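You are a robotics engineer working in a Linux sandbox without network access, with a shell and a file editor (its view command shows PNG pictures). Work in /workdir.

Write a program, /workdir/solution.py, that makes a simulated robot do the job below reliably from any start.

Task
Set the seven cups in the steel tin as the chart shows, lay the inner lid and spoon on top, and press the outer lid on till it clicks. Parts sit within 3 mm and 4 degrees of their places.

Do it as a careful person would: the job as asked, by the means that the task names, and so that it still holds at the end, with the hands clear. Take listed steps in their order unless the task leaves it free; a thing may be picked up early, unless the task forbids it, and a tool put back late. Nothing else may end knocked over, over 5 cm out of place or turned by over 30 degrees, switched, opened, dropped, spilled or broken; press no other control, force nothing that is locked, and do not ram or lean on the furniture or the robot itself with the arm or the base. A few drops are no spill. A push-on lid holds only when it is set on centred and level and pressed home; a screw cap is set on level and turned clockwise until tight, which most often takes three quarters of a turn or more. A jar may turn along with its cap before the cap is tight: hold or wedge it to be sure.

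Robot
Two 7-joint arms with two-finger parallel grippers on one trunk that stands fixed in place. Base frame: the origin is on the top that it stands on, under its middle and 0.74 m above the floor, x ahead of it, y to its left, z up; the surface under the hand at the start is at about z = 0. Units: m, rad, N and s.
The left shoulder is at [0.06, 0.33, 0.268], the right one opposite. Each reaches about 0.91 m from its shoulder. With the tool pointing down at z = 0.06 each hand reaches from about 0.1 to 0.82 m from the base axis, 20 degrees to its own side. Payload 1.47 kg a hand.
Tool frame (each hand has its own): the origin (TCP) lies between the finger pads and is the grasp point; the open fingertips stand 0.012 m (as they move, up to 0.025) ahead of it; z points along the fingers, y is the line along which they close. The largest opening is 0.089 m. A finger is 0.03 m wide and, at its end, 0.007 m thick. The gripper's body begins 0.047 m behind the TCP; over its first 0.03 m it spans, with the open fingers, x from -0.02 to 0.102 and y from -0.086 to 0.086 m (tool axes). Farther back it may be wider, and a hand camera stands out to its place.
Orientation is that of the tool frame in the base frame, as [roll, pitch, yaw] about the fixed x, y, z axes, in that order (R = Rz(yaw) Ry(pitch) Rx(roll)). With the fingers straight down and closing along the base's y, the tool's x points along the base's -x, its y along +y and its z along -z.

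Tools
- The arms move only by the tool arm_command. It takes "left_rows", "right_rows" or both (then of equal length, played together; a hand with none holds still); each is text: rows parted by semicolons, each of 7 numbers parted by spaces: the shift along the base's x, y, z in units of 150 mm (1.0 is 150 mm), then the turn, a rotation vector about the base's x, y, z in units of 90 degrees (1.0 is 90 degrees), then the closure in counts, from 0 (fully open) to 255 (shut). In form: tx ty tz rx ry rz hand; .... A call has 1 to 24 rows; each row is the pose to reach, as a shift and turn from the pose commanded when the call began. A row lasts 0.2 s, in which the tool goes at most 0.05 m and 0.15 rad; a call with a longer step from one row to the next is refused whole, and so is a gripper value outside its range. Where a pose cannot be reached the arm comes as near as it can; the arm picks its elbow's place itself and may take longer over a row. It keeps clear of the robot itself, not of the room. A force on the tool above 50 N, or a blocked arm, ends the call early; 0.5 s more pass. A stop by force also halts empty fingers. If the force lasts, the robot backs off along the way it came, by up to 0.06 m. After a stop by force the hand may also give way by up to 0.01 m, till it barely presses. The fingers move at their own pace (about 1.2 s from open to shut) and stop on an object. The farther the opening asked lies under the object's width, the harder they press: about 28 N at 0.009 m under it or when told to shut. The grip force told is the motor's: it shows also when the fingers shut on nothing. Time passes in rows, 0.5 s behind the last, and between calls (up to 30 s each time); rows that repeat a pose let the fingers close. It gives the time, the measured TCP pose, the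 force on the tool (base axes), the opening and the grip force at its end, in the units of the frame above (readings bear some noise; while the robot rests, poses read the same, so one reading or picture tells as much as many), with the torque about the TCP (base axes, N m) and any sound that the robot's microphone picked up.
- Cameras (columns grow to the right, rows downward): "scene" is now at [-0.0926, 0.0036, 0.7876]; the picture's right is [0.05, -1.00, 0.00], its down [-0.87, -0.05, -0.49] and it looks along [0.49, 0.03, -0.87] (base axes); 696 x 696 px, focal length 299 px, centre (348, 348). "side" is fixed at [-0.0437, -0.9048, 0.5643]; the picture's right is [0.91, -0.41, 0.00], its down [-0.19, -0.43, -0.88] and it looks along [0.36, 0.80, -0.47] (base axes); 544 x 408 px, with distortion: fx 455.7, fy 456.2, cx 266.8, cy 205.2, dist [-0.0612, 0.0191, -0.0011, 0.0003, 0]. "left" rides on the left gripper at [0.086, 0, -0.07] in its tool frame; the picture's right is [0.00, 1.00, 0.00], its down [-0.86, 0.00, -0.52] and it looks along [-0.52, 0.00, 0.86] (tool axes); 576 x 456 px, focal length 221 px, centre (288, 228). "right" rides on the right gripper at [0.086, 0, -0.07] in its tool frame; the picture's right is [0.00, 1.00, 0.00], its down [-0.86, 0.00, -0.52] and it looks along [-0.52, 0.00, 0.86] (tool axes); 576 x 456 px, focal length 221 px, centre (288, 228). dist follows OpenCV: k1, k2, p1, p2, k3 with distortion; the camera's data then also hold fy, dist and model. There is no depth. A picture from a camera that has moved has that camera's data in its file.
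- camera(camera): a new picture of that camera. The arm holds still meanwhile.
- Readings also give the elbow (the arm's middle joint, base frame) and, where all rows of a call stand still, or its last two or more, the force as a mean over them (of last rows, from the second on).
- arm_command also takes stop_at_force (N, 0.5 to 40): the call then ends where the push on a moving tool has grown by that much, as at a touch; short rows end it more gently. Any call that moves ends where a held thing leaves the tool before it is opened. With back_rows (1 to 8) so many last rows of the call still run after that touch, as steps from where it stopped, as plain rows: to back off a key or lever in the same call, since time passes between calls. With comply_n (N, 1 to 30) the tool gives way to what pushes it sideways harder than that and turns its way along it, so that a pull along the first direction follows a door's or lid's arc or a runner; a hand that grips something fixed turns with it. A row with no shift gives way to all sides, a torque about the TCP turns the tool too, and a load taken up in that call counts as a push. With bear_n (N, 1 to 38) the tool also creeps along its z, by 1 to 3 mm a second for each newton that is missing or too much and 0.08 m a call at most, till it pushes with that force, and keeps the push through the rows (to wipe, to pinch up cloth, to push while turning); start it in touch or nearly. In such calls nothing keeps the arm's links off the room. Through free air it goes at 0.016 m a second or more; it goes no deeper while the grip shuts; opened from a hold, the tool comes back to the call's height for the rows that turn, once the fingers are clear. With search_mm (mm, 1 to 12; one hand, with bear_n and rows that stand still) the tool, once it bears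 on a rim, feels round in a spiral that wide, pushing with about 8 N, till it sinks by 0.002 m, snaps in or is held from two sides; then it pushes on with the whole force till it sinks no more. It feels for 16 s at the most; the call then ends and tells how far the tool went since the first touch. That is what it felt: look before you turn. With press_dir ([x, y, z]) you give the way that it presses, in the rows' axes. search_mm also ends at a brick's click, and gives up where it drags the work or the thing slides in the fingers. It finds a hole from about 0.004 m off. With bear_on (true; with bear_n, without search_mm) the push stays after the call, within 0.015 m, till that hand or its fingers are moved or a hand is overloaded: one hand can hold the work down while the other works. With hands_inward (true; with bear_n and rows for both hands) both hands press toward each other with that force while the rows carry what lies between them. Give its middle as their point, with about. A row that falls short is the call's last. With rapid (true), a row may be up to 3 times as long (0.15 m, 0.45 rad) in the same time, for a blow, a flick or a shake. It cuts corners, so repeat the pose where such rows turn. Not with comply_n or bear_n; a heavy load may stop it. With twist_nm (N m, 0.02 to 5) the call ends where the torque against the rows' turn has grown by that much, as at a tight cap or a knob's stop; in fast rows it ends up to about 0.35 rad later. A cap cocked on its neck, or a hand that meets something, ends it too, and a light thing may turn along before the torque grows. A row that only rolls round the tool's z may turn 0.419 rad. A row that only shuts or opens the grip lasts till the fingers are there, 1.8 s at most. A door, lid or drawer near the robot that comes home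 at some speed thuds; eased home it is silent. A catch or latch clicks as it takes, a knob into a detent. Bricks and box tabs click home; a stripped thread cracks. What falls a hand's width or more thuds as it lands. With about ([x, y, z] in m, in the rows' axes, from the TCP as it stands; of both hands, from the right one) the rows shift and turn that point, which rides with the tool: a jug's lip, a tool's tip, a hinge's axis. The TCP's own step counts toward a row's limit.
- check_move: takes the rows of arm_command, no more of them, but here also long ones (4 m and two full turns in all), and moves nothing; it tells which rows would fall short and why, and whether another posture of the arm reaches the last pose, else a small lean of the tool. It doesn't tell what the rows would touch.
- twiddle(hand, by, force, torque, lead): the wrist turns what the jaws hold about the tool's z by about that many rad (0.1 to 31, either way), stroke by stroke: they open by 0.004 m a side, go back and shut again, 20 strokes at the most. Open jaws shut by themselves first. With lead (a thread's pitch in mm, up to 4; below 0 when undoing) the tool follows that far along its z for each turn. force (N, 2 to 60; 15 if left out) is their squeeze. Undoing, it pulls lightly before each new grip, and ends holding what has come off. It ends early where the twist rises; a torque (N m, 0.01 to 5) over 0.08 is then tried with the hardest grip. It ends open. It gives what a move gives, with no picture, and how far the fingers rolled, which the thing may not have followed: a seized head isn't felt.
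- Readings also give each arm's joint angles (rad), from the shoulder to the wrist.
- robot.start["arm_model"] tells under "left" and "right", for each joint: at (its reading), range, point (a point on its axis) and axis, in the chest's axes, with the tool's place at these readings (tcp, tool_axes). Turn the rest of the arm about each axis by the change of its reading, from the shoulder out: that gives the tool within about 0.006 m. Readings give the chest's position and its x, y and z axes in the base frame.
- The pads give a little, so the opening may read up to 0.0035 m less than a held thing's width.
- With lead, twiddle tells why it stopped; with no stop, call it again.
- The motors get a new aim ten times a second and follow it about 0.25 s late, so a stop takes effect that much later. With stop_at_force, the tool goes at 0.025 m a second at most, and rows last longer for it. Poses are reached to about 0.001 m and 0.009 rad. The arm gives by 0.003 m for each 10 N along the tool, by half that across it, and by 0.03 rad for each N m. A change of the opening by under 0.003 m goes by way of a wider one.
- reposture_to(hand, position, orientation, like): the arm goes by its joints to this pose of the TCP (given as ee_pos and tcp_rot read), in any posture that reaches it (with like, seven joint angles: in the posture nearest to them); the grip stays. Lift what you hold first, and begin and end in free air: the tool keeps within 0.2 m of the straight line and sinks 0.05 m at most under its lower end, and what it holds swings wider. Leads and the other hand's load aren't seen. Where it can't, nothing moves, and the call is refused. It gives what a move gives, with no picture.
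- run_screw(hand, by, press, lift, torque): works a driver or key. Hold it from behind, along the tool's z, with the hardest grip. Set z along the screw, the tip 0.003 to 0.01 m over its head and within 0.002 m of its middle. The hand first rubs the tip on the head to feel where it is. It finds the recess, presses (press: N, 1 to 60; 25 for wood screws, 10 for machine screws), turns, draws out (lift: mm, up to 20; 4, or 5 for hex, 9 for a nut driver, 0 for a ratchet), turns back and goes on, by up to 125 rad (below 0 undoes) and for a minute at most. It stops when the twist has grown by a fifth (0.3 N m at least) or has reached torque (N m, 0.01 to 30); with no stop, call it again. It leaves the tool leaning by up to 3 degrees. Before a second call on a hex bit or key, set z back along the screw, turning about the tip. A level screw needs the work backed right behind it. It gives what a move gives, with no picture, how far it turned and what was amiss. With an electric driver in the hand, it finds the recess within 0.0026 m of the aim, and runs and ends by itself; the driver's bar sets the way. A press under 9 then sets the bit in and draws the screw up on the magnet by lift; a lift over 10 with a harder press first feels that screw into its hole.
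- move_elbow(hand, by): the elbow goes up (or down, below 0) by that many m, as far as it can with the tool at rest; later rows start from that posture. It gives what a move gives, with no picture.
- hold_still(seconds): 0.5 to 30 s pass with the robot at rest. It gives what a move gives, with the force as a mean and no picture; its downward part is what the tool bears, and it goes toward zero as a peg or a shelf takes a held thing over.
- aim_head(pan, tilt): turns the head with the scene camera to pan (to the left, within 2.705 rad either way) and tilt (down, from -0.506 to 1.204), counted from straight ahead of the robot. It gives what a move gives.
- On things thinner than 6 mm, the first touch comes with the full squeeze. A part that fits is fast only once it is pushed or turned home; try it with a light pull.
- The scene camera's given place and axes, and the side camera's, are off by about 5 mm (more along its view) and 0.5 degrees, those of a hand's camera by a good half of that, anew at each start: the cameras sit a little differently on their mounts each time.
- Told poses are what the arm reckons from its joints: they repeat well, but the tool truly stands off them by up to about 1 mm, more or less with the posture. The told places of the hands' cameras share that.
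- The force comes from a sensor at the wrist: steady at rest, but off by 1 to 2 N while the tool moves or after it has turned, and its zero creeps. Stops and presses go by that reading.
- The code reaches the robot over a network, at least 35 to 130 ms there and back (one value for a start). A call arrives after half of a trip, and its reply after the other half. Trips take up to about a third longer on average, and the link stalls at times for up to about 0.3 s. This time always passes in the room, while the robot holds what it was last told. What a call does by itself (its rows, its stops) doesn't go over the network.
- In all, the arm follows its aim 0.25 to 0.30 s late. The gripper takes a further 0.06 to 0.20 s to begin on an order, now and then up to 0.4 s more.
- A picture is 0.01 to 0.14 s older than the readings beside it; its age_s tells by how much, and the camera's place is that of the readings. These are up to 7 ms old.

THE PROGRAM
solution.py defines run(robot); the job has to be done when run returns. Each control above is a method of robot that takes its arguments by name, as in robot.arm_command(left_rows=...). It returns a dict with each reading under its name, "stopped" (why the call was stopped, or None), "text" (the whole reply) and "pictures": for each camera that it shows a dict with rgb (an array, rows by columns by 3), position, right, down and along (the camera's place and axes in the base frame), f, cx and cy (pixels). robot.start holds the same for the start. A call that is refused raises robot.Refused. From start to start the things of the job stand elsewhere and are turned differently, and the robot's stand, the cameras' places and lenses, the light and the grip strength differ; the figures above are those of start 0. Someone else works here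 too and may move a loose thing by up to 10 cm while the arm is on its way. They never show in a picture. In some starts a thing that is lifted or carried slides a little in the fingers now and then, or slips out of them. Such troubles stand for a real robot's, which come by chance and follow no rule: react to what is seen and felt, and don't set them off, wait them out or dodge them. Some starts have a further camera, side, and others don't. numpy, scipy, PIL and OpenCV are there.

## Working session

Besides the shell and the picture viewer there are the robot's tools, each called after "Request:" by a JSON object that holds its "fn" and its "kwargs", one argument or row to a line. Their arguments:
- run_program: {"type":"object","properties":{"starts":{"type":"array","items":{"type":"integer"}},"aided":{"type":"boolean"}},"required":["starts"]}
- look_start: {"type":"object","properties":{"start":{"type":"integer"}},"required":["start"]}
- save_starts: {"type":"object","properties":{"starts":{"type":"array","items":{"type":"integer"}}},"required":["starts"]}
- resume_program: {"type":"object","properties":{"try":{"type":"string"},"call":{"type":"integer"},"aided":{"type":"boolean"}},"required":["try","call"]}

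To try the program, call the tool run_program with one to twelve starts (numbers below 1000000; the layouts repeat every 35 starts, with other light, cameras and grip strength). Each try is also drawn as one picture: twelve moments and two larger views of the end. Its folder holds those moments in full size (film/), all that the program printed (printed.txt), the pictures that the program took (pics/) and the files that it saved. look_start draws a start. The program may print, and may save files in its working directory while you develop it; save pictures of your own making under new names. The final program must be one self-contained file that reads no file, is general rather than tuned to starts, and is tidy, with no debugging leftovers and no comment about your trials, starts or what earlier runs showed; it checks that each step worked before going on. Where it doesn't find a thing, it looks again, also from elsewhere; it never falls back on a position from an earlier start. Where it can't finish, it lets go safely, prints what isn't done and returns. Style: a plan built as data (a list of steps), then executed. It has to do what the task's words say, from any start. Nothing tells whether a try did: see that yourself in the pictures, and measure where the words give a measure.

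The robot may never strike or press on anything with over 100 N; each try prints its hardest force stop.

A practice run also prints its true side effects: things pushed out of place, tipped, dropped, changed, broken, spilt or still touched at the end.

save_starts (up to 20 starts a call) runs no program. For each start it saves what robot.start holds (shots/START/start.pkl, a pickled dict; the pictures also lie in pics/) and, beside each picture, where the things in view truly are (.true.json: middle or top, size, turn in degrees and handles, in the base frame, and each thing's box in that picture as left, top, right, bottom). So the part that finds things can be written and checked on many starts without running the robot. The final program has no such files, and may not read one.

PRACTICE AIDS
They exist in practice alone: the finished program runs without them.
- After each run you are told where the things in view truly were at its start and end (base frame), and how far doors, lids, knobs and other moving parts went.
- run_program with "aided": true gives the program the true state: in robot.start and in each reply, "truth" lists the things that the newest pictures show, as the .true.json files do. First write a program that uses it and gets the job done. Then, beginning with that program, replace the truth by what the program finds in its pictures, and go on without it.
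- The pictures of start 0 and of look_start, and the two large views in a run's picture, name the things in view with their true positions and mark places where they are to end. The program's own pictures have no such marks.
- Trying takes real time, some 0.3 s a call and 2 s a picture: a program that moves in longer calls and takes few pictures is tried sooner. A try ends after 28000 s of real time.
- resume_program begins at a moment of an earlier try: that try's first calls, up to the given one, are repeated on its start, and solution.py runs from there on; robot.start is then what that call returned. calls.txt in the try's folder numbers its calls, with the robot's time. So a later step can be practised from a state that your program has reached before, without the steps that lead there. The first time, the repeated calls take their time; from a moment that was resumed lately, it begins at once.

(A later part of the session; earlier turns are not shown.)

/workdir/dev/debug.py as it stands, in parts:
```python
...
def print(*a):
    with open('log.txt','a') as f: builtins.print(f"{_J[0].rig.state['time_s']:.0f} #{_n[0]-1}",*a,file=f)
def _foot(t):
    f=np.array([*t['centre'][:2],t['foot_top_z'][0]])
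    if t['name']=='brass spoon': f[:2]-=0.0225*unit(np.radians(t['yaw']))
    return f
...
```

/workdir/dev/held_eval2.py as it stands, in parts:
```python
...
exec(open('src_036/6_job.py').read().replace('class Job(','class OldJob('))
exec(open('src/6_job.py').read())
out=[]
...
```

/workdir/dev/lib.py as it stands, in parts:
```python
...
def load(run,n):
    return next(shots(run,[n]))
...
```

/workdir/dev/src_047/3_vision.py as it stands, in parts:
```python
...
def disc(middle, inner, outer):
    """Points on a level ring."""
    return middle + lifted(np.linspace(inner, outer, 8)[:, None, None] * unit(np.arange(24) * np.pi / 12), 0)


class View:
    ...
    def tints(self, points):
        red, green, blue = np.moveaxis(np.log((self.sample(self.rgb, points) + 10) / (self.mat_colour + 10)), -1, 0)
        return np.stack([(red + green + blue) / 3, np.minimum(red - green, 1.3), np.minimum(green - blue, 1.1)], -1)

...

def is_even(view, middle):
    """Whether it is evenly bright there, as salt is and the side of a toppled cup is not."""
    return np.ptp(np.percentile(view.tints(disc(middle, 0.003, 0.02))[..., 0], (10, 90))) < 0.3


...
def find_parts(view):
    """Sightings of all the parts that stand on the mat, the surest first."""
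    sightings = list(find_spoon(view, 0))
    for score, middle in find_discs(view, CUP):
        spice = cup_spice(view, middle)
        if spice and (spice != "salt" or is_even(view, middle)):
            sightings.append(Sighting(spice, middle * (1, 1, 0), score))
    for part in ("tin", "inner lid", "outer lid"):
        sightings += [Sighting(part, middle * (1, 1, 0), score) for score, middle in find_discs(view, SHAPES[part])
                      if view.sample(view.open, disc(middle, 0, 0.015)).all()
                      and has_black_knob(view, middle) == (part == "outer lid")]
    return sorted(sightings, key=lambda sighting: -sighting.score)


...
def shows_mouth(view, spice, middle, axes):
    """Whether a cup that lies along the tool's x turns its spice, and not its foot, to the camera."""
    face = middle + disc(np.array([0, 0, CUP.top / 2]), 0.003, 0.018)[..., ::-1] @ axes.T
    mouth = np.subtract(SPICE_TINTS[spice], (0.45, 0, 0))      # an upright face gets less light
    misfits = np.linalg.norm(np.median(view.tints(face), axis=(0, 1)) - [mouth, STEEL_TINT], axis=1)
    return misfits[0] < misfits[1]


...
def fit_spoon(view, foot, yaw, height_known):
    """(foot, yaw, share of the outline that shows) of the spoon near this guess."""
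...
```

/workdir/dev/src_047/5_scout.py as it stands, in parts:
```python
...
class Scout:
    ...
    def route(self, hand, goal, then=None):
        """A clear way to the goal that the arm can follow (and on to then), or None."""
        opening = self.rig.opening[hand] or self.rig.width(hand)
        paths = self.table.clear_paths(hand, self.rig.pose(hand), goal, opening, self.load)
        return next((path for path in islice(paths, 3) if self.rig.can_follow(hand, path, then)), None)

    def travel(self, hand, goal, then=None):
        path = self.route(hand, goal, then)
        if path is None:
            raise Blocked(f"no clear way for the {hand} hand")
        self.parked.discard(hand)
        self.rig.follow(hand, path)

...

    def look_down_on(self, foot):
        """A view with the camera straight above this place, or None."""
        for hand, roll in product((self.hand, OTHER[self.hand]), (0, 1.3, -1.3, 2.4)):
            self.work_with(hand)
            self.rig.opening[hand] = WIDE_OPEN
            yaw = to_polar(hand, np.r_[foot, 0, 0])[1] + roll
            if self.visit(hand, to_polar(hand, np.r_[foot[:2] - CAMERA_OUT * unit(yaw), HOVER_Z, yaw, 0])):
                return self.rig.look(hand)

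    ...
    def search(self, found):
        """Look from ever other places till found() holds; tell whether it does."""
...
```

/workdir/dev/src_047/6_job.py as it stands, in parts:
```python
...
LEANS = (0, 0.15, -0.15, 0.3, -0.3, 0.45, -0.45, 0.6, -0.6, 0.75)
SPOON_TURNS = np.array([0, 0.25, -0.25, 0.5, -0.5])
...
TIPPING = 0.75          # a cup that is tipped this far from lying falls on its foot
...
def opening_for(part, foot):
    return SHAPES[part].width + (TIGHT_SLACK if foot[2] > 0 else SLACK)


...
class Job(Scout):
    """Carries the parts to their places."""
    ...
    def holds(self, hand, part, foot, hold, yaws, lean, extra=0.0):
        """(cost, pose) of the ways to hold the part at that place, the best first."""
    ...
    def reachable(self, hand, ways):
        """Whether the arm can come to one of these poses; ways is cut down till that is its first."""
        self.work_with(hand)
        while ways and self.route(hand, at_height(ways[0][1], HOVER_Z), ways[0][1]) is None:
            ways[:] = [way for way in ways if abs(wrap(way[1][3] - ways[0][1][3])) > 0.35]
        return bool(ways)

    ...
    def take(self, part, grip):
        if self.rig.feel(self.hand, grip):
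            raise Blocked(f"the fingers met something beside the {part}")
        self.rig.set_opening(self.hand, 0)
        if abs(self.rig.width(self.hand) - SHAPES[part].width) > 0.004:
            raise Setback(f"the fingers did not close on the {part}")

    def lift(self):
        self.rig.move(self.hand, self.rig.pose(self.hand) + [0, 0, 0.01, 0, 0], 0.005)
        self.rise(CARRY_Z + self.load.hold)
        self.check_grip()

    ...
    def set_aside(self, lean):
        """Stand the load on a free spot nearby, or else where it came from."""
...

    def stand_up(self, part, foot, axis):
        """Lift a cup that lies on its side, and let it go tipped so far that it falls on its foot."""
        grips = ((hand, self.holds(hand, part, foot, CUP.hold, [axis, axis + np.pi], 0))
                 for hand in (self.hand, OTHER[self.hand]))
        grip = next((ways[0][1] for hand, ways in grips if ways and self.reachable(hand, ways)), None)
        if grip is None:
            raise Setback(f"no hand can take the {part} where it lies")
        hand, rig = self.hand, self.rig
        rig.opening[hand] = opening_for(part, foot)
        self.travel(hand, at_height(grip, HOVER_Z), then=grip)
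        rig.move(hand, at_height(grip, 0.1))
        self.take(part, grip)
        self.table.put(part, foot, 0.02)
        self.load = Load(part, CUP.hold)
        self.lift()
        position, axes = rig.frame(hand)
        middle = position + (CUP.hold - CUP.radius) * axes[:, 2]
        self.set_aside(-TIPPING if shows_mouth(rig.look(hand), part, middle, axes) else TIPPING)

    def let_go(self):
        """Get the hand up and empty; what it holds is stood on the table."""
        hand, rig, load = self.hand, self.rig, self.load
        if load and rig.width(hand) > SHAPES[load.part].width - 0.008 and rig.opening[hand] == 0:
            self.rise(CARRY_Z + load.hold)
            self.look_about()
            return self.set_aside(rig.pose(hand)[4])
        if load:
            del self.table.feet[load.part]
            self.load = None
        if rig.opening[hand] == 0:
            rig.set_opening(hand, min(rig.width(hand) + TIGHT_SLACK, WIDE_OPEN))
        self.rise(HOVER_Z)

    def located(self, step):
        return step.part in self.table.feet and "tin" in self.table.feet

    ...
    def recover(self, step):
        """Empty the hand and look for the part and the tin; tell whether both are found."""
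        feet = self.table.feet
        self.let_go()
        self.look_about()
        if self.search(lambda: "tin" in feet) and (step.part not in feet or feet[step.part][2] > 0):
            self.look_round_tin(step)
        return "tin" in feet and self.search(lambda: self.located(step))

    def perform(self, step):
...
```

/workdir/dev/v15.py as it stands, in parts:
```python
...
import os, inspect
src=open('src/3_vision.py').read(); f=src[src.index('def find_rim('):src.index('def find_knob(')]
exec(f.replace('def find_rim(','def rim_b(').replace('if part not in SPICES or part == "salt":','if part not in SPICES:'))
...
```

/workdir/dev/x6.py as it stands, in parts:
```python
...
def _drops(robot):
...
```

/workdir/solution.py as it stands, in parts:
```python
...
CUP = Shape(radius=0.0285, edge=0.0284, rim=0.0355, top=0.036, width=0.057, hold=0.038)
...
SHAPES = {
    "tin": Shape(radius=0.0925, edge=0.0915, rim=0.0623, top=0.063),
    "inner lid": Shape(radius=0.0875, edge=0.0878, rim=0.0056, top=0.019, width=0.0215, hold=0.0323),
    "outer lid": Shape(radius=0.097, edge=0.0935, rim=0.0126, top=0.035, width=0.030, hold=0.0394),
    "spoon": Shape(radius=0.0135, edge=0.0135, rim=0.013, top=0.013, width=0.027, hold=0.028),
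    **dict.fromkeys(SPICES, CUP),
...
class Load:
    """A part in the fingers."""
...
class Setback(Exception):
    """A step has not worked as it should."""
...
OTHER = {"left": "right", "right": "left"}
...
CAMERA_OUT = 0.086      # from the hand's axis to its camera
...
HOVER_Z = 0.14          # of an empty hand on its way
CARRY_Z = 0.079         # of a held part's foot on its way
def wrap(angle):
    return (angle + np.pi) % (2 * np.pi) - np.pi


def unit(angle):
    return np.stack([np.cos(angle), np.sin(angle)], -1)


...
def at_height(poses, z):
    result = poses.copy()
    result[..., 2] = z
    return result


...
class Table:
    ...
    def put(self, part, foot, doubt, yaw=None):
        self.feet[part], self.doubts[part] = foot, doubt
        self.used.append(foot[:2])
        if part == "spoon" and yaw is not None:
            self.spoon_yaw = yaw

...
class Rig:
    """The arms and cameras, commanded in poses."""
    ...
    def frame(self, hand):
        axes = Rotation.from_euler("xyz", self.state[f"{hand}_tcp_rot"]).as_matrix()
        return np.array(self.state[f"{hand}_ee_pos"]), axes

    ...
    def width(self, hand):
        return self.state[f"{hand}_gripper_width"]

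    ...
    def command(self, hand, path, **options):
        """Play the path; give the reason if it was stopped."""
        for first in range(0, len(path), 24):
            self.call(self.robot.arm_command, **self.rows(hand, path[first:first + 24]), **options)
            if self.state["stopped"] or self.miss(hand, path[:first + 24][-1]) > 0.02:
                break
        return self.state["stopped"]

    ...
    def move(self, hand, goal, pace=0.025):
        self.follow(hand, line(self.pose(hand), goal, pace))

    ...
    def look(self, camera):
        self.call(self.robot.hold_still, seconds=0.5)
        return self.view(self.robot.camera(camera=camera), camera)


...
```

```bash
cd /workdir/dev; python3 - <<'E'
def sub(p,*pairs):
    s=open(p).read()
    for a,b in pairs:
        assert s.count(a)==1,(p,a); s=s.replace(a,b)
    open(p,'w').write(s)
sub('src/3_vision.py',
('''def is_even(view, middle):
    """Whether it is evenly bright there, as salt is and the side of a toppled cup is not."""
    return np.ptp(np.percentile(view.tints(disc(middle, 0.003, 0.02))[..., 0], (10, 90))) < 0.3''',
'''def is_even(view, middle, radius):
    """Whether it is evenly bright there, as a flat face is and curved metal is not."""
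    return np.ptp(np.percentile(view.tints(disc(middle, 0.003, radius))[..., 0], (10, 90))) < 0.3'''),
('is_even(view, middle)):','is_even(view, middle, 0.02)):'))
sub('src/5_scout.py',
('''    def look_down_on(self, foot):
        """A view with the camera straight above this place, or None."""''',
'''    def look_down_on(self, foot, aside=0.0):
        """A view from above this place, with the camera that far to its side; or None."""'''),
("np.r_[foot[:2] - CAMERA_OUT * unit(yaw), HOVER_Z, yaw, 0])):","np.r_[foot[:2] + (aside - CAMERA_OUT) * unit(yaw), HOVER_Z, yaw, 0])):"))
s=open('src/6_job.py').read()
old=s[s.index("    def stand_up(self"):s.index("    def let_go(self)")]
new='''    def take_up(self, part, foot, yaws, lean):
        """Lift a part that has fallen over; tell whether a hand could get at it that way."""
        hold = SHAPES[part].hold
        grips = ((hand, self.holds(hand, part, foot, hold, yaws, lean)) for hand in (self.hand, OTHER[self.hand]))
        grip = next((ways[0][1] for hand, ways in grips if ways and self.reachable(hand, ways)), None)
        if grip is None:
            return False
        self.rig.opening[self.hand] = opening_for(part, foot)
        self.travel(self.hand, at_height(grip, HOVER_Z), then=grip)
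        self.rig.move(self.hand, at_height(grip, 0.1))
        self.take(part, grip)
        self.table.put(part, foot, 0.02)
        self.load = Load(part, hold, lean=lean)
        self.lift()
        return True

    def stand_up(self, part, foot, axis):
        """Lift a cup that lies on its side, and let it go tipped so far that it falls on its foot."""
        if not self.take_up(part, foot, [axis, axis + np.pi], 0):
            raise Setback(f"no hand can take the {part} where it lies")
        position, axes = self.rig.frame(self.hand)
        middle = position + (CUP.hold - CUP.radius) * axes[:, 2]
        self.set_aside(-TIPPING if shows_mouth(self.rig.look(self.hand), part, middle, axes) else TIPPING)

    def right_spoon(self):
        """If the spoon lies on its face, raise its handle till it falls on its back; move it first if need be."""
        view = self.look_down_on(self.table.feet["spoon"], aside=CAMERA_OUT)
        if view is None:
            return
        foot, yaw, share = fit_spoon(view, self.table.feet["spoon"], self.table.spoon_yaw, height_known=True)
        if share < 0.6 or not is_even(view, foot + (0, 0, SHAPES["spoon"].top), 0.008):
            return
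        yaws = yaw + SPOON_TURNS
        if foot[2] == 0 and self.take_up("spoon", foot, yaws[:3], TIPPING):
            self.set_aside(-TIPPING)
        elif any(self.take_up("spoon", foot, np.r_[yaws, yaws + np.pi], lean) for lean in LEANS):
            self.set_aside(self.load.lean)
        raise Setback("the spoon was found on its face")

'''
sub('src/6_job.py',(old,new),
('''        return "tin" in feet and self.search(lambda: self.located(step))
''','''        found = "tin" in feet and self.search(lambda: self.located(step))
        if found and step.part == "spoon":
            self.right_spoon()
        return found
'''))
E
cat > x9.py <<'E'

# ---- harness: let the spoon go on its way to the tin
_truth={}
_v2=Rig.view
def _v3(self,reply,camera):
    v=_v2(self,reply,camera); _truth.update(v.T); _last.pop('spoon',None); return v
Rig.view=_v3
ROUNDS=60; _drops=[0]; _lower=Job.lower; _rng=[None]
def _state(self):
    t=_truth['spoon']; d=_foot(t)-self.table.feet.get('tin',np.zeros(3))
    return f"tilt {t['tilt']} r {np.linalg.norm(d[:2])*1000:.0f} z {t['foot_top_z'][0]*1000:.0f} handle {np.degrees(wrap(np.radians(t['yaw'])-np.arctan2(d[1],d[0]))):.0f}"
def _lo(self,step,pose):
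    if step.part!='spoon' or _drops[0]>=7: return _lower(self,step,pose)
    _drops[0]+=1; rig,hand=self.rig,self.hand
    _rng[0]=_rng[0] or np.random.default_rng(int(abs(self.table.feet['tin'][0])*1e6))
    path=self.route(hand,at_height(pose,CARRY_Z+step.hold)); k=int(_rng[0].integers(0,max(1,len(path)-4)))
    if k: rig.command(hand,path[:k])
    rig.opening[hand]=.05; rig.command(hand,path[k:k+6]); rig.look(hand); rig.look('scene')
    print('DROP',_drops[0],k,len(path),_state(self)); raise Setback('dropped')
Job.lower=_lo
_tu=Job.take_up
def _t(self,part,foot,yaws,lean):
    before=_state(self); r=_tu(self,part,foot,yaws,lean)
    if r: print('TAKE',self.hand,lean,before,'width',self.rig.width(self.hand))
    return r
Job.take_up=_t
_rs=Job.right_spoon
def _r(self):
    try: _rs(self); print('PASS',_state(self))
    except Setback as s: print('RIGHTED',_state(self),s); raise
Job.right_spoon=_r
E
cat src/*.py debug.py x9.py > ../solution.py; python3 -m py_compile ../solution.py; awk 'length>120' src/*.py
```

```text
(no output)
```

Request:
{"fn": "run_program", "kwargs": {
  "starts": [241,243,250,264],
  "aided": true
}}

```text
start 241: the program ran to its end; ended at 634 s after 499 calls; force stops 0; side effects: dabba spoon is still touched; picture: runs/050_start241/film.png
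truly, at the start (base frame, m): steel spice tin middle [0.241, -0.085, 0.032], turned -91.0 degrees; turmeric cup middle [0.372, -0.389, 0.018], turned 71.0 degrees; chili cup middle [0.373, -0.568, 0.018], turned -151.0 degrees; coriander cup middle [0.066, -0.182, 0.018], turned -159.0 degrees; mustard seed cup middle [0.233, -0.253, 0.018], turned 0.0 degrees; cardamom cup middle [0.268, -0.371, 0.018], turned -97.0 degrees; cumin cup middle [0.33, -0.239, 0.018], turned -118.0 degrees; salt cup middle [0.177, -0.464, 0.018], turned -12.0 degrees; inner lid middle [0.257, 0.37, 0.01], turned 95.0 degrees; brass spoon middle [0.411, 0.295, 0.007], turned -175.0 degrees; outer lid middle [0.259, 0.135, 0.018], turned -88.0 degrees; leaflet middle [0.536, 0.043, 0.133], turned -96.0 degrees; orange panel middle [0.23, -1.029, 0.064], turned -90.0 degrees; spice chart middle [0.56, -0.371, 0.133], turned -91.0 degrees; green panel middle [0.34, -1.029, 0.064], turned -90.0 degrees
truly, at the end (base frame, m): steel spice tin middle [0.241, -0.085, 0.032], turned -91.0 degrees; turmeric cup middle [0.241, -0.085, 0.022], turned 132.0 degrees; chili cup middle [0.299, -0.085, 0.022], turned -117.0 degrees; coriander cup middle [0.27, -0.137, 0.022], turned -100.0 degrees; mustard seed cup middle [0.211, -0.137, 0.022], turned 97.0 degrees; cardamom cup middle [0.181, -0.085, 0.022], turned -90.0 degrees; cumin cup middle [0.212, -0.032, 0.022], turned 18.0 degrees; salt cup middle [0.271, -0.034, 0.022], turned 107.0 degrees; inner lid middle [0.241, -0.085, 0.05], turned -159.0 degrees; brass spoon middle [0.326, 0.278, 0.086], turned -90.0 degrees; outer lid middle [0.259, 0.135, 0.018], turned -88.0 degrees; steelware carton middle [0.58, 0.395, 0.08], turned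 -88.0 degrees; leaflet middle [0.536, 0.043, 0.133], turned -96.0 degrees
EXC

start 243: the program ran to its end; ended at 1230 s after 1110 calls; force stops 0; side effects: none; picture: runs/050_start243/film.png
truly, at the start (base frame, m): steel spice tin middle [0.25, 0.005, 0.032], turned -90.0 degrees; turmeric cup middle [0.289, -0.36, 0.018], turned -77.0 degrees; chili cup middle [0.386, -0.481, 0.018], turned -144.0 degrees; coriander cup middle [0.099, 0.058, 0.018], turned -120.0 degrees; mustard seed cup middle [0.06, -0.148, 0.018], turned 63.0 degrees; cardamom cup middle [0.199, -0.327, 0.018], turned -106.0 degrees; cumin cup middle [0.363, -0.175, 0.018], turned 144.0 degrees; salt cup middle [0.249, -0.204, 0.018], turned -106.0 degrees; inner lid middle [0.269, 0.497, 0.01], turned 60.0 degrees; brass spoon middle [0.395, -0.08, 0.007], turned -20.0 degrees; outer lid middle [0.252, 0.239, 0.018], turned -80.0 degrees; leaflet middle [0.55, 0.096, 0.133], turned -91.0 degrees; spice chart middle [0.557, -0.277, 0.133], turned -93.0 degrees; steelware carton middle [0.58, 0.495, 0.08], turned -88.0 degrees
truly, at the end (base frame, m): steel spice tin middle [0.25, 0.005, 0.032], turned -90.0 degrees; turmeric cup middle [0.251, 0.005, 0.022], turned -9.0 degrees; chili cup middle [0.31, 0.004, 0.022], turned -81.0 degrees; coriander cup middle [0.281, -0.047, 0.022], turned -165.0 degrees; mustard seed cup middle [0.221, -0.046, 0.022], turned 87.0 degrees; cardamom cup middle [0.19, 0.006, 0.022], turned -106.0 degrees; cumin cup middle [0.221, 0.057, 0.022], turned -125.0 degrees; salt cup middle [0.279, 0.056, 0.022], turned 141.0 degrees; inner lid middle [0.249, 0.005, 0.05], turned -36.0 degrees; brass spoon middle [0.359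, -0.017, 0.007], turned 69.0 degrees; outer lid middle [0.252, 0.239, 0.018], turned -80.0 degrees; orange panel middle [0.23, -0.929, 0.064], turned -90.0 degrees

start 250: the program ran to its end; ended at 2074 s after 1561 calls; force stops 0; side effects: none; picture: runs/050_start250/film.png
truly, at the start (base frame, m): steel spice tin middle [0.204, -0.028, 0.032], turned -172.0 degrees; turmeric cup middle [0.341, -0.435, 0.018], turned -144.0 degrees; chili cup middle [0.41, -0.335, 0.018], turned 36.0 degrees; coriander cup middle [0.313, -0.244, 0.018], turned 11.0 degrees; mustard seed cup middle [0.218, -0.311, 0.018], turned 62.0 degrees; cardamom cup middle [0.372, -0.062, 0.018], turned -91.0 degrees; cumin cup middle [0.411, -0.231, 0.018], turned -152.0 degrees; salt cup middle [0.138, -0.183, 0.018], turned -103.0 degrees; inner lid middle [0.237, 0.491, 0.01], turned -8.0 degrees; brass spoon middle [0.395, 0.05, 0.007], turned 37.0 degrees; outer lid middle [0.306, 0.234, 0.018], turned -64.0 degrees; spice chart middle [0.616, -0.237, 0.133], turned -90.0 degrees; leaflet middle [0.617, 0.162, 0.133], turned -90.0 degrees
truly, at the end (base frame, m): steel spice tin middle [0.204, -0.028, 0.032], turned -172.0 degrees; turmeric cup middle [0.205, -0.028, 0.022], turned -53.0 degrees; chili cup middle [0.264, -0.028, 0.022], turned 61.0 degrees; coriander cup middle [0.235, -0.08, 0.022], turned 114.0 degrees; mustard seed cup middle [0.174, -0.08, 0.022], turned 106.0 degrees; cardamom cup middle [0.145, -0.028, 0.022], turned -128.0 degrees; cumin cup middle [0.175, 0.024, 0.022], turned -47.0 degrees; salt cup middle [0.234, 0.023, 0.022], turned -127.0 degrees; inner lid middle [0.205, -0.03, 0.05], turned -120.0 degrees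; brass spoon middle [0.331, 0.028, 0.01], turned -168.0 degrees; outer lid middle [0.306, 0.234, 0.018], turned -64.0 degrees

start 264: the program ran to its end; ended at 589 s after 698 calls; force stops 0; side effects: none; picture: runs/050_start264/film.png
truly, at the start (base frame, m): steel spice tin middle [0.333, 0.121, 0.032], turned -136.0 degrees; turmeric cup middle [0.154, -0.114, 0.018], turned -40.0 degrees; chili cup middle [0.02, 0.183, 0.018], turned 44.0 degrees; coriander cup middle [0.286, -0.054, 0.018], turned -137.0 degrees; mustard seed cup middle [0.149, 0.031, 0.018], turned 117.0 degrees; cardamom cup middle [-0.029, -0.226, 0.018], turned 157.0 degrees; cumin cup middle [0.104, -0.21, 0.018], turned -62.0 degrees; salt cup middle [0.017, -0.117, 0.018], turned -6.0 degrees; inner lid middle [0.75, 0.403, 0.01], turned 46.0 degrees; brass spoon middle [0.563, 0.149, 0.007], turned 57.0 degrees; outer lid middle [0.472, 0.341, 0.018], turned -102.0 degrees; leaflet middle [0.611, -0.034, 0.133], turned -133.0 degrees; spice chart middle [0.309, -0.346, 0.133], turned -134.0 degrees
truly, at the end (base frame, m): steel spice tin middle [0.333, 0.121, 0.032], turned -136.0 degrees; turmeric cup middle [0.332, 0.12, 0.022], turned 46.0 degrees; chili cup middle [0.375, 0.079, 0.022], turned 71.0 degrees; coriander cup middle [0.286, -0.054, 0.018], turned -137.0 degrees; mustard seed cup middle [0.149, 0.031, 0.018], turned 117.0 degrees; cardamom cup middle [-0.029, -0.226, 0.018], turned 157.0 degrees; cumin cup middle [0.104, -0.21, 0.018], turned -62.0 degrees; salt cup middle [0.017, -0.117, 0.018], turned -6.0 degrees; inner lid middle [0.75, 0.403, 0.01], turned 46.0 degrees; brass spoon middle [0.563, 0.149, 0.007], turned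 57.0 degrees; outer lid middle [0.472, 0.341, 0.018], turned -102.0 degrees; spice chart middle [0.309, -0.346, 0.133], turned -134.0 degrees
```

```bash
cd /workdir; cp dev/final_047.py solution.py; for r in runs/050_*; do echo == $r; grep -h "DROP\|TAKE\|PASS\|RIGHTED\|lay spoon\|Not done\|Error\|STOP" $r/log.txt | grep -v "dropped\|lay spoon: the spoon was found" | cut -d' ' -f3- | uniq -c | cut -c4-120 | head -36; done
```

```text
== runs/050_start241
   1 of type 'NoneType' has no len()
== runs/050_start243
   1 DROP 1 0 10 tilt 0 r 197 z 0 handle 21
   1 PASS tilt 0 r 197 z 0 handle 21
   1 DROP 2 5 10 tilt 0 r 109 z 0 handle 92
   1 PASS tilt 0 r 109 z 0 handle 92
   1 lay spoon: the spoon needs another grip where it stands
   1 RIGHTED tilt 0 r 109 z 0 handle 92 the spoon was found on its face
   1 PASS tilt 0 r 109 z 0 handle 92
   1 lay spoon: the spoon needs another grip where it stands
  54 RIGHTED tilt 0 r 109 z 0 handle 92 the spoon was found on its face
   1 Not done: lay spoon, close outer lid
== runs/050_start250
   1 DROP 1 13 18 tilt 0 r 29 z 43 handle -147
   1 PASS tilt 0 r 29 z 43 handle -147
   1 lay spoon: the spoon does not show where it should
   1 PASS tilt 0 r 29 z 43 handle -146
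   1 lay spoon: the fingers met something beside the spoon
   1 PASS tilt 0 r 28 z 43 handle -144
   1 DROP 2 3 8 tilt 180 r 157 z 0 handle 10
   1 RIGHTED tilt 180 r 157 z 0 handle 10 stopped in row 3 (right hand): the held thing left the tool; the commanded 
   1 lay spoon: stopped in row 3 (right hand): the held thing left the tool; the commanded pose is now the measured o
   1 TAKE right 0.75 tilt 180 r 147 z 0 handle -7 width 0.0255
   1 RIGHTED tilt 90 r 161 z -8 handle 170 the spoon was found on its face
   1 PASS tilt 90 r 161 z -8 handle 170
   1 lay spoon: the spoon does not show where it should
   1 PASS tilt 90 r 161 z -8 handle 170
   1 lay spoon: the spoon does not show where it should
   1 PASS tilt 90 r 161 z -8 handle 170
   1 lay spoon: the spoon does not show where it should
   1 PASS tilt 90 r 161 z -8 handle 170
   1 lay spoon: the spoon does not show where it should
   1 PASS tilt 90 r 161 z -8 handle 170
   1 lay spoon: the spoon does not show where it should
   1 PASS tilt 90 r 161 z -8 handle 170
   1 lay spoon: the spoon does not show where it should
   1 PASS tilt 90 r 161 z -8 handle 170
   1 lay spoon: the spoon does not show where it should
   1 PASS tilt 90 r 161 z -8 handle 170
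   1 lay spoon: the spoon does not show where it should
   1 PASS tilt 90 r 161 z -8 handle 170
   1 lay spoon: the spoon does not show where it should
   1 PASS tilt 90 r 161 z -8 handle 170
   1 lay spoon: the spoon does not show where it should
   1 PASS tilt 90 r 161 z -8 handle 170
   1 lay spoon: the spoon does not show where it should
   1 PASS tilt 90 r 161 z -8 handle 170
   1 lay spoon: the spoon does not show where it should
   1 PASS tilt 90 r 161 z -8 handle 170
== runs/050_start264
   1 STOP stopped (right hand): the arm was blocked (forearm on something outside); the commanded pose is now 
   1 Not done: lay cumin, lay mustard, lay salt, lay cardamom, lay coriander, tidy tin, lay inner lid, lay spoon, clo
```

```bash
cd /workdir/dev; mv src src_050_flip; cp -r src_047 src; cat src/*.py | cmp - ../solution.py && echo "solution = 047"; grep -v "measure\|held" ../runs/050_start264/log.txt | cut -c1-190 | uniq | head -40; echo; grep -l "forearm\|was blocked" ../runs/*/log.txt ../runs/*/printed.txt
```

```text
solution = 047
52 #10 mount [-2.2  2.8  0.   5.5 -2.  -1.1] 0.26 [1.03, 1.04, 1.02, 1.01]
52 #10 mount [-2.2  2.9  0.   5.9 -2.1 -1.1] 0.26 [1.02, 1.04, 1.02, 1.01]
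84 #14 mount [ 0.3  0.2  2.4  4.  -1.1 -0.4] 0.26 [1.07, 1.05, 1.05, 1.05]
84 #14 mount [ 0.3  0.2  2.4  4.  -1.1 -0.4] 0.27 [1.07, 1.05, 1.05, 1.05]
88 #15 survey ['turmeric', 'chili', 'salt', 'cumin', 'cardamom', 'mustard', 'coriander'] -44.6 {'cumin': 1, 'salt': 2, 'cardamom': 2, 'coriander': 4, 'inner lid': 5, 'mustard': 4, 'chili': 4
88 #15 move turmeric right cost 1.1 lean 0.0 
122 #21 result turmeric OFF [-13.7 -23.8] true [-14. -26.] 9.15
129 #21 STOP stopped (right hand): the arm was blocked (forearm on something outside); the commanded pose is now 
129 #21 move turmeric left cost 1.2 lean 0.0 
156 #25 lay turmeric: the turmeric has slipped out
165 #28 result turmeric OFF [-2.6 -4.2] true [-3. -4.] 1.66
165 #28 move turmeric left cost 1.3 lean 0.0 
196 #33   touch at 0.0 stopped in row 16 (left hand): the force on the to
202 #34 result turmeric OK [ 0.1 -0.4] true [-1. -1.] 0.15
202 #34 move chili left cost 5.6 lean 0.45 RELAY
232 #36   touch at 6.9 stopped in row 5 (left hand): the force on the too
238 #37 MOVED chili [ 20. 183.   0.] [176. -50.   0.] 0
238 #37 move chili left cost 3.5 lean 0.0 
270 #42   touch at 0.1 stopped in row 16 (left hand): the force on the to
275 #43 result chili OK [0.7 0.4] true [-0.4 -0.2] 0.27
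284 #43 move cumin right cost 5.5 lean 0.45 RELAY
284 #43 lay cumin: row 1 steps farther than a row can; nothing moved
287 #45 move cumin right cost 6.0 lean 0.6 RELAY
287 #45 lay cumin: row 1 steps farther than a row can; nothing moved
292 #47 move cumin right cost 6.3 lean 0.75 RELAY
292 #47 lay cumin: row 1 steps farther than a row can; nothing moved
297 #49       no right [ 13.6 115.2  14.  212.  -60. ]
297 #49 move cumin right cost 6.4 lean -0.6 RELAY
297 #49 lay cumin: row 1 steps farther than a row can; nothing moved
303 #51 move cumin right cost 6.7 lean -0.45 RELAY
303 #51 lay cumin: row 1 steps farther than a row can; nothing moved
308 #53 move cumin right cost 7.7 lean 0.45 RELAY
308 #53 lay cumin: row 1 steps farther than a row can; nothing moved
313 #55 lay cumin: no room to park the right hand
318 #57 lay cumin: no room to park the right hand
323 #59 lay cumin: no room to park the right hand
329 #61 lay cumin: no room to park the right hand
334 #63 lay cumin: no room to park the right hand
340 #65 lay cumin: no room to park the right hand
345 #67 lay cumin: no room to park the right hand

../runs/050_start264/log.txt
```

View /workdir/runs/050_start264/film.png

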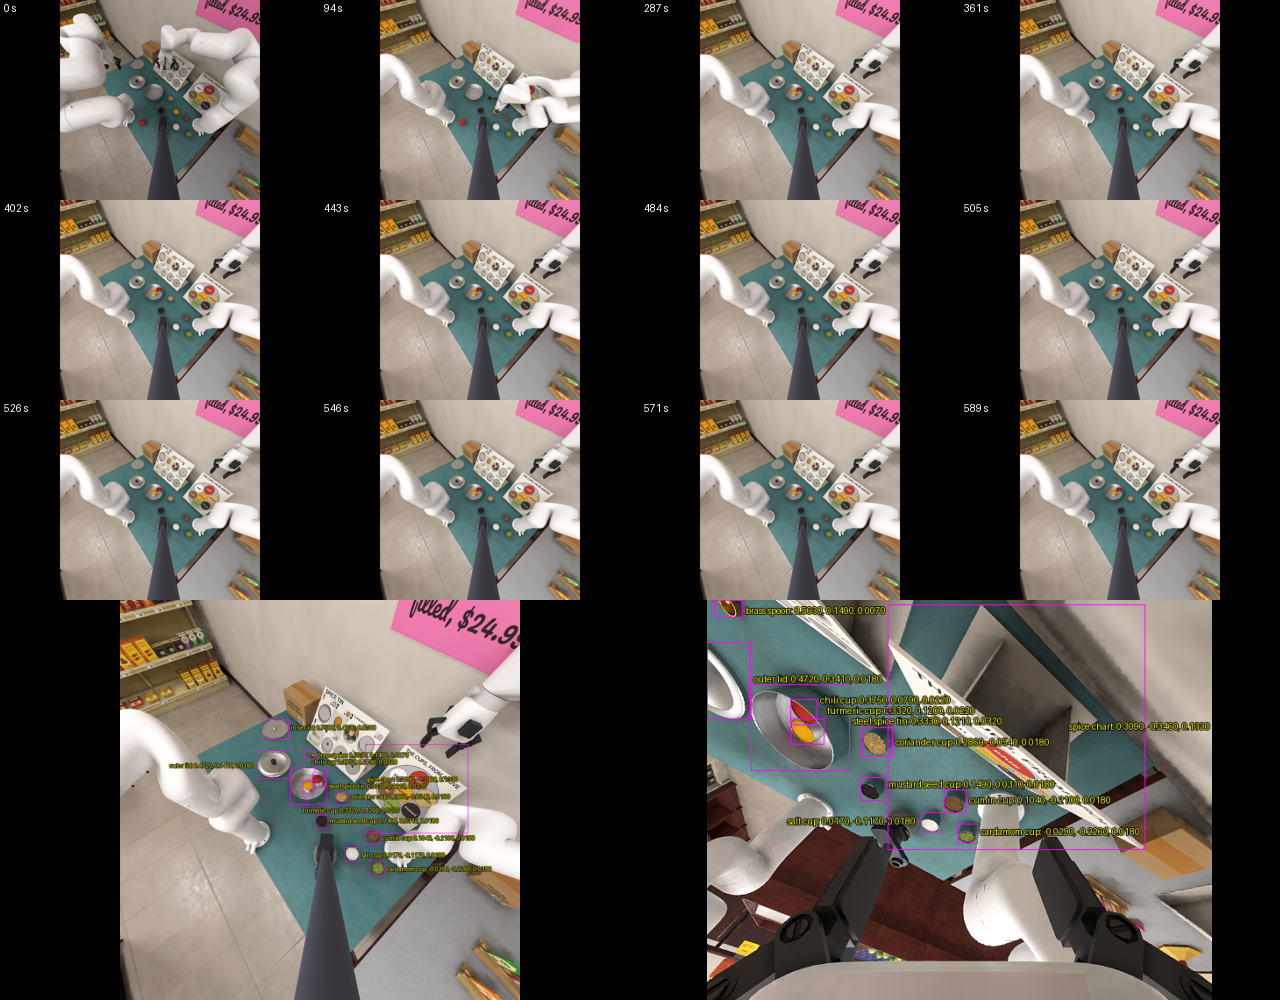

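```bash
cd /workdir/dev; ls runs 2>/dev/null | tail -3; ls ../runs | tail -5; cat src/4_rig.py
```

```text
049_start242
050_start241
050_start243
050_start250
050_start264

# ---------------------------------------------------------------- the robot

class Rig:
    """The arms and cameras, commanded in poses."""

    def __init__(self, robot):
        self.robot = robot
        self.state = robot.start
        self.opening = dict.fromkeys(BASES, WIDE_OPEN)
        self.mounts = dict.fromkeys(("scene", *BASES), np.zeros(6))

    def call(self, control, **arguments):
        try:
            self.state = control(**arguments)
        except self.robot.Refused as refusal:
            raise Blocked(str(refusal)) from None

    def frame(self, hand):
        axes = Rotation.from_euler("xyz", self.state[f"{hand}_tcp_rot"]).as_matrix()
        return np.array(self.state[f"{hand}_ee_pos"]), axes

    def pose(self, hand):
        position, axes = self.frame(hand)
        return np.r_[position, np.arctan2(axes[0, 1], -axes[1, 1]), np.arcsin(-axes[2, 0])]

    def width(self, hand):
        return self.state[f"{hand}_gripper_width"]

    def rows(self, hand, path):
        position, axes = self.frame(hand)
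        turns = Rotation.from_matrix(tool_axes(path) @ axes.T).as_rotvec()
        for k in range(1, len(turns)):
            if np.linalg.norm(turns[k] - turns[k - 1]) > np.pi:
                turns[k] *= 1 - 2 * np.pi / np.linalg.norm(turns[k])
        closure = round(255 * (1 - self.opening[hand] / WIDE_OPEN))
        rows = np.c_[(path[:, :3] - position) / 0.15, turns / (np.pi / 2)]
        text = "; ".join(" ".join(f"{v:.5f}" for v in row) + f" {closure}" for row in rows)
        return {f"{hand}_rows": text}

    def can_follow(self, hand, path, then=None):
        rows = path[np.unique(np.linspace(0, len(path) - 1, 22).round().astype(int))]
        if then is not None:
            rows = np.vstack([rows, then, path[-1]])
        try:
            return "fall short" not in self.robot.check_move(**self.rows(hand, rows))["text"]
        except self.robot.Refused:
            return False

    def command(self, hand, path, **options):
        """Play the path; give the reason if it was stopped."""
        for first in range(0, len(path), 24):
            self.call(self.robot.arm_command, **self.rows(hand, path[first:first + 24]), **options)
            if self.state["stopped"] or self.miss(hand, path[:first + 24][-1]) > 0.02:
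                break
        return self.state["stopped"]

    def miss(self, hand, pose):
        return np.linalg.norm(self.pose(hand)[:3] - pose[:3])

    def follow(self, hand, path):
        stopped = self.command(hand, path)
        if not stopped and 0.005 < self.miss(hand, path[-1]) < 0.02:
            stopped = self.command(hand, line(self.pose(hand), path[-1], 0.01))
        if stopped:
            raise Setback(stopped)
        if self.miss(hand, path[-1]) > 0.005:
            raise Blocked(f"the {hand} hand fell short")

    def move(self, hand, goal, pace=0.025):
        self.follow(hand, line(self.pose(hand), goal, pace))

    def feel(self, hand, goal):
        """Go slowly towards the goal; tell whether a touch ended the move."""
        touched = bool(self.command(hand, line(self.pose(hand), goal, 0.003), stop_at_force=3))
        if not touched and self.miss(hand, goal) > 0.005:
            raise Blocked(f"the {hand} hand fell short")
        return touched

    def stay(self, hand, rows=1, **options):
        still = f"0 0 0 0 0 0 {round(255 * (1 - self.opening[hand] / WIDE_OPEN))}"
        self.call(self.robot.arm_command, **{f"{hand}_rows": "; ".join([still] * rows)}, **options)

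    def set_opening(self, hand, opening):
        self.opening[hand] = opening
        self.stay(hand)

    def untwist(self, hand, pose):
        """Go to a nearby pose by the joints, into the easy posture."""
        orientation = Rotation.from_matrix(tool_axes(pose)).as_euler("xyz")
        self.call(self.robot.reposture_to, hand=hand, position=pose[:3].tolist(),
                  orientation=orientation.tolist(), like=easy_posture(hand, pose).tolist())

    def balls(self):
        """Middles and radii of balls that cover the robot, to tell what it hides from a camera."""
        links = [((0, 0, 0.03), (0, 0, 0.1), 0.05), ((0.035, 0, 0.12), (-0.09, 0, 0.3), 0.035)]
        hands = []
        for hand, base in BASES.items():
            position, axes = self.frame(hand)
            joints = [lifted(base, SHOULDER_Z), self.state[f"{hand}_elbow"], position - HAND * axes[:, 2]]
            plugs = lifted(base - (0.085, 0), 0.03)
            links += [(lifted(base, 0.03), plugs, 0.03), (lifted(base, 0.04), joints[0], 0.055),
                      (*joints[:2], 0.07), (*joints[1:], 0.07)]
            hands.append(hand_at(self.pose(hand), self.width(hand)))
        arms = [(np.linspace(a, b, 12), np.full(12, radius)) for a, b, radius in links]
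        return [np.concatenate(parts) for parts in zip(*arms, *hands)]

    def view(self, reply, camera):
        return View(reply["pictures"][camera], self.mounts[camera], self.balls())

    def look(self, camera):
        self.call(self.robot.hold_still, seconds=0.5)
        return self.view(self.robot.camera(camera=camera), camera)
```

```bash
cd /workdir/dev; cat src/5_scout.py
```

```text
# ---------------------------------------------------------------- getting about and looking

PARKING = {"left": ((0.46, 1.3, 0.24), (0.46, 1.9, 0.24), (0.3, 1.9, 0.24), (0.26, 0, 0.36), (0.26, -0.35, 0.36)),
           "right": ((0.46, -2.0, 0.24), (0.34, -2.0, 0.24), (0.3, -1.2, 0.24), (0.26, 0, 0.36), (0.26, 0.35, 0.36))}
LOOKOUTS = [(hand, (reach, bearing * (1 if hand == "right" else -1), 0.25, roll, 0))
            for reach, roll in ((0.3, 0), (0.45, 0), (0.3, 1.6)) for hand in ("right", "left")
            for bearing in (-0.5, 0.3, 1.1, 1.8, -1.3)]


class Scout:
    """Moves the hands through free air and keeps track of what stands where."""

    def __init__(self, robot):
        self.rig = Rig(robot)
        self.table = Table()
        self.hand = "right"     # the working hand
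        self.parked = set()
        self.load = None
        self.packed = set()     # the parts that are in their places
        self.up = 0.0           # direction in the tin that is up on the chart
        self.chart = None
        self.overviews = []

    def route(self, hand, goal, then=None):
        """A clear way to the goal that the arm can follow (and on to then), or None."""
        opening = self.rig.opening[hand] or self.rig.width(hand)
        paths = self.table.clear_paths(hand, self.rig.pose(hand), goal, opening, self.load)
        return next((path for path in islice(paths, 3) if self.rig.can_follow(hand, path, then)), None)

    def travel(self, hand, goal, then=None):
        path = self.route(hand, goal, then)
        if path is None:
            raise Blocked(f"no clear way for the {hand} hand")
        self.parked.discard(hand)
        self.rig.follow(hand, path)

    def visit(self, hand, polar):
        """Go to this polar pose if there is ample room; tell whether the hand is there."""
        goal = from_polar(hand, polar)
        try:
            if self.table.clearance(hand, goal, WIDE_OPEN) > 0.025:
                self.travel(hand, goal)
                return True
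        except Blocked:
            pass
        return False

    def park(self, hand):
        if hand in self.parked:
            return
        if not any(self.visit(hand, (*place, 0, 0)) for place in PARKING[hand]):
            raise Setback(f"no room to park the {hand} hand")
        self.rig.untwist(hand, self.rig.pose(hand))
        self.parked.add(hand)

    def work_with(self, hand):
        self.park(OTHER[hand])
        self.hand = hand

    def rise(self, z):
        pose = self.rig.pose(self.hand)
        if pose[2] >= z:
            return
        try:
            self.rig.move(self.hand, at_height(pose, z), 0.015)
        except Blocked:     # longer rows get past a spot at which the arm sticks
            self.rig.move(self.hand, at_height(pose, z), 0.045)

    def note(self, view):
        """Take in where the loose parts stand in this view, and which have gone."""
        table = self.table
        loose = set(SHAPES) - self.packed - {self.load and self.load.part}
        for part in loose & set(table.feet):
            shape, foot = SHAPES[part], table.feet[part]
            if view.doubt(foot) < shape.edge and view.shows_mat_at(foot + (0, 0, shape.rim), shape.edge):
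                del table.feet[part]
        for sighting in find_parts(view):
            part, foot, doubt = sighting.part, sighting.foot, view.doubt(sighting.foot)
            if part in loose and not table.taken(part, foot):
                loose.remove(part)
                if (part not in table.feet or doubt < table.doubts[part]
                        or np.linalg.norm(foot - table.feet[part]) > 2 * doubt):
                    table.put(part, foot, doubt, sighting.yaw)

    def measure(self, view, part):
        """Make the part's place exact from a near view. It is forgotten if it does not show there."""
        foot, yaw, shows = self.table.feet.pop(part, None), None, False
        if foot is not None and part == "spoon":
            foot, yaw, share = fit_spoon(view, foot, self.table.spoon_yaw, height_known=True)
            shows = share > 0.6
        elif foot is not None and part == "inner lid" and foot[2] > 0:
            foot, share = find_knob(view, foot)
            shows = share > 0.88
        elif foot is not None:
            shape = SHAPES[part]
            rim = find_rim(view, part, foot + (0, 0, shape.rim), shape.edge, 0.009, 0.001)
            foot = rim.middle - (0, 0, shape.rim)
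            shows = rim.share > 0.4 and (part not in SPICES or cup_spice(view, rim.middle, part) == part)
        if not shows:
            raise Setback(f"the {part} does not show where it should")
        self.table.put(part, foot, 0.001, yaw)

    def look_about(self):
        for camera in (self.hand, "scene"):
            self.note(self.rig.look(camera))

    def look_down_on(self, foot):
        """A view with the camera straight above this place, or None."""
        for hand, roll in product((self.hand, OTHER[self.hand]), (0, 1.3, -1.3, 2.4)):
            self.work_with(hand)
            self.rig.opening[hand] = WIDE_OPEN
            yaw = to_polar(hand, np.r_[foot, 0, 0])[1] + roll
            if self.visit(hand, to_polar(hand, np.r_[foot[:2] - CAMERA_OUT * unit(yaw), HOVER_Z, yaw, 0])):
                return self.rig.look(hand)

    def find_toppled(self, part, views):
        """(foot, direction of the axis) of a missing cup if it lies on its side in these views, or None."""
        places = [place for view in views for place in find_strays(view, self.table.feet)]
        while places and part not in self.table.feet:
            place = min(places, key=views[0].pixel_size)
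            places = [other for other in places if np.linalg.norm(other - place) > 0.04]
            if view := self.look_down_on(place):
                self.note(view)
                foot, axis, share = fit_toppled(view, place)
                if share > 0.85:
                    return foot, axis

    def overview(self, view):
        """Take in a wide view: the parts, what stands at the back, and the chart."""
        self.note(view)
        if self.chart is None or len(self.overviews) < 8:
            self.overviews.append(view)
            self.up, self.table.stands = find_stands(self.overviews)
            self.chart = read_chart(self.overviews, self.table.stands)

    def search(self, found):
        """Look from ever other places till found() holds; tell whether it does."""
        for hand, polar in LOOKOUTS:
            if found():
                return True
            self.work_with(hand)
            if self.visit(hand, polar):
                self.overview(self.rig.look(hand))
                self.overview(self.rig.look("scene"))
        return found()

    def draw_in(self):
        """Bring both hands up and back, and the arms into their easy postures."""
        for hand in BASES:
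            polar = to_polar(hand, self.rig.pose(hand))
            polar[[0, 2]] = min(polar[0], 0.32), 0.3
            self.rig.move(hand, from_polar(hand, polar))
        for hand in BASES:
            bearing = to_polar(hand, self.rig.pose(hand))[1]
            self.rig.untwist(hand, from_polar(hand, [0.3, bearing, 0.3, 0, 0]))

    def calibrate(self, hand):
        """Find how the hand's camera sits, by turning the hand above the tin; tell whether that worked."""
        tin = SHAPES["tin"]
        self.work_with(hand)
        reach, bearing, *_ = to_polar(hand, np.r_[self.table.feet["tin"], 0, 0])
        views = [self.rig.look(hand) for roll in (-2.1, -0.7, 0.7, 2.1)
                 if self.visit(hand, (np.clip(reach, 0.235, 0.68), bearing, HOVER_Z + 0.01, roll, 0))]
        for view in views:
            self.note(view)
        if len(views) < 2 or "tin" not in self.table.feet:
            return False
        middle = self.table.feet["tin"][:2]
        for reach, stretch in ((0.016, 0.005), (0.004, 0.002)):
            rims = [find_rim(view, "tin", lifted(middle, tin.rim), tin.edge, reach, stretch) for view in views]
            mount, middle, misfit = fit_mount(views, rims)
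        if min(rim.share for rim in rims) < 0.5 or misfit > 0.8:
            return False
        self.rig.mounts[hand] = mount
        self.table.put("tin", lifted(middle, 0), 0.001)
        return True

    def survey(self):
        """Find all the parts, read the chart and calibrate the hands' cameras."""
        self.overviews = [self.rig.view(self.rig.robot.start, camera) for camera in BASES]
        self.overview(self.rig.view(self.rig.robot.start, "scene"))
        self.draw_in()
        self.overview(self.rig.look("scene"))
        for hand in BASES:
            self.park(hand)
            self.overview(self.rig.look(hand))
        self.overview(self.rig.look("scene"))
        for hand in BASES:
            if not any(self.search(lambda: "tin" in self.table.feet) and self.calibrate(hand) for _ in range(3)):
                raise Setback(f"the {hand} camera could not be checked against the tin")
        self.overview(self.rig.look("scene"))
        if not self.search(lambda: self.chart and len(self.table.feet) == len(SHAPES)):
            missing = set(SHAPES) - set(self.table.feet) or ["chart"]
            raise Setback("not found: " + ", ".join(missing))
```

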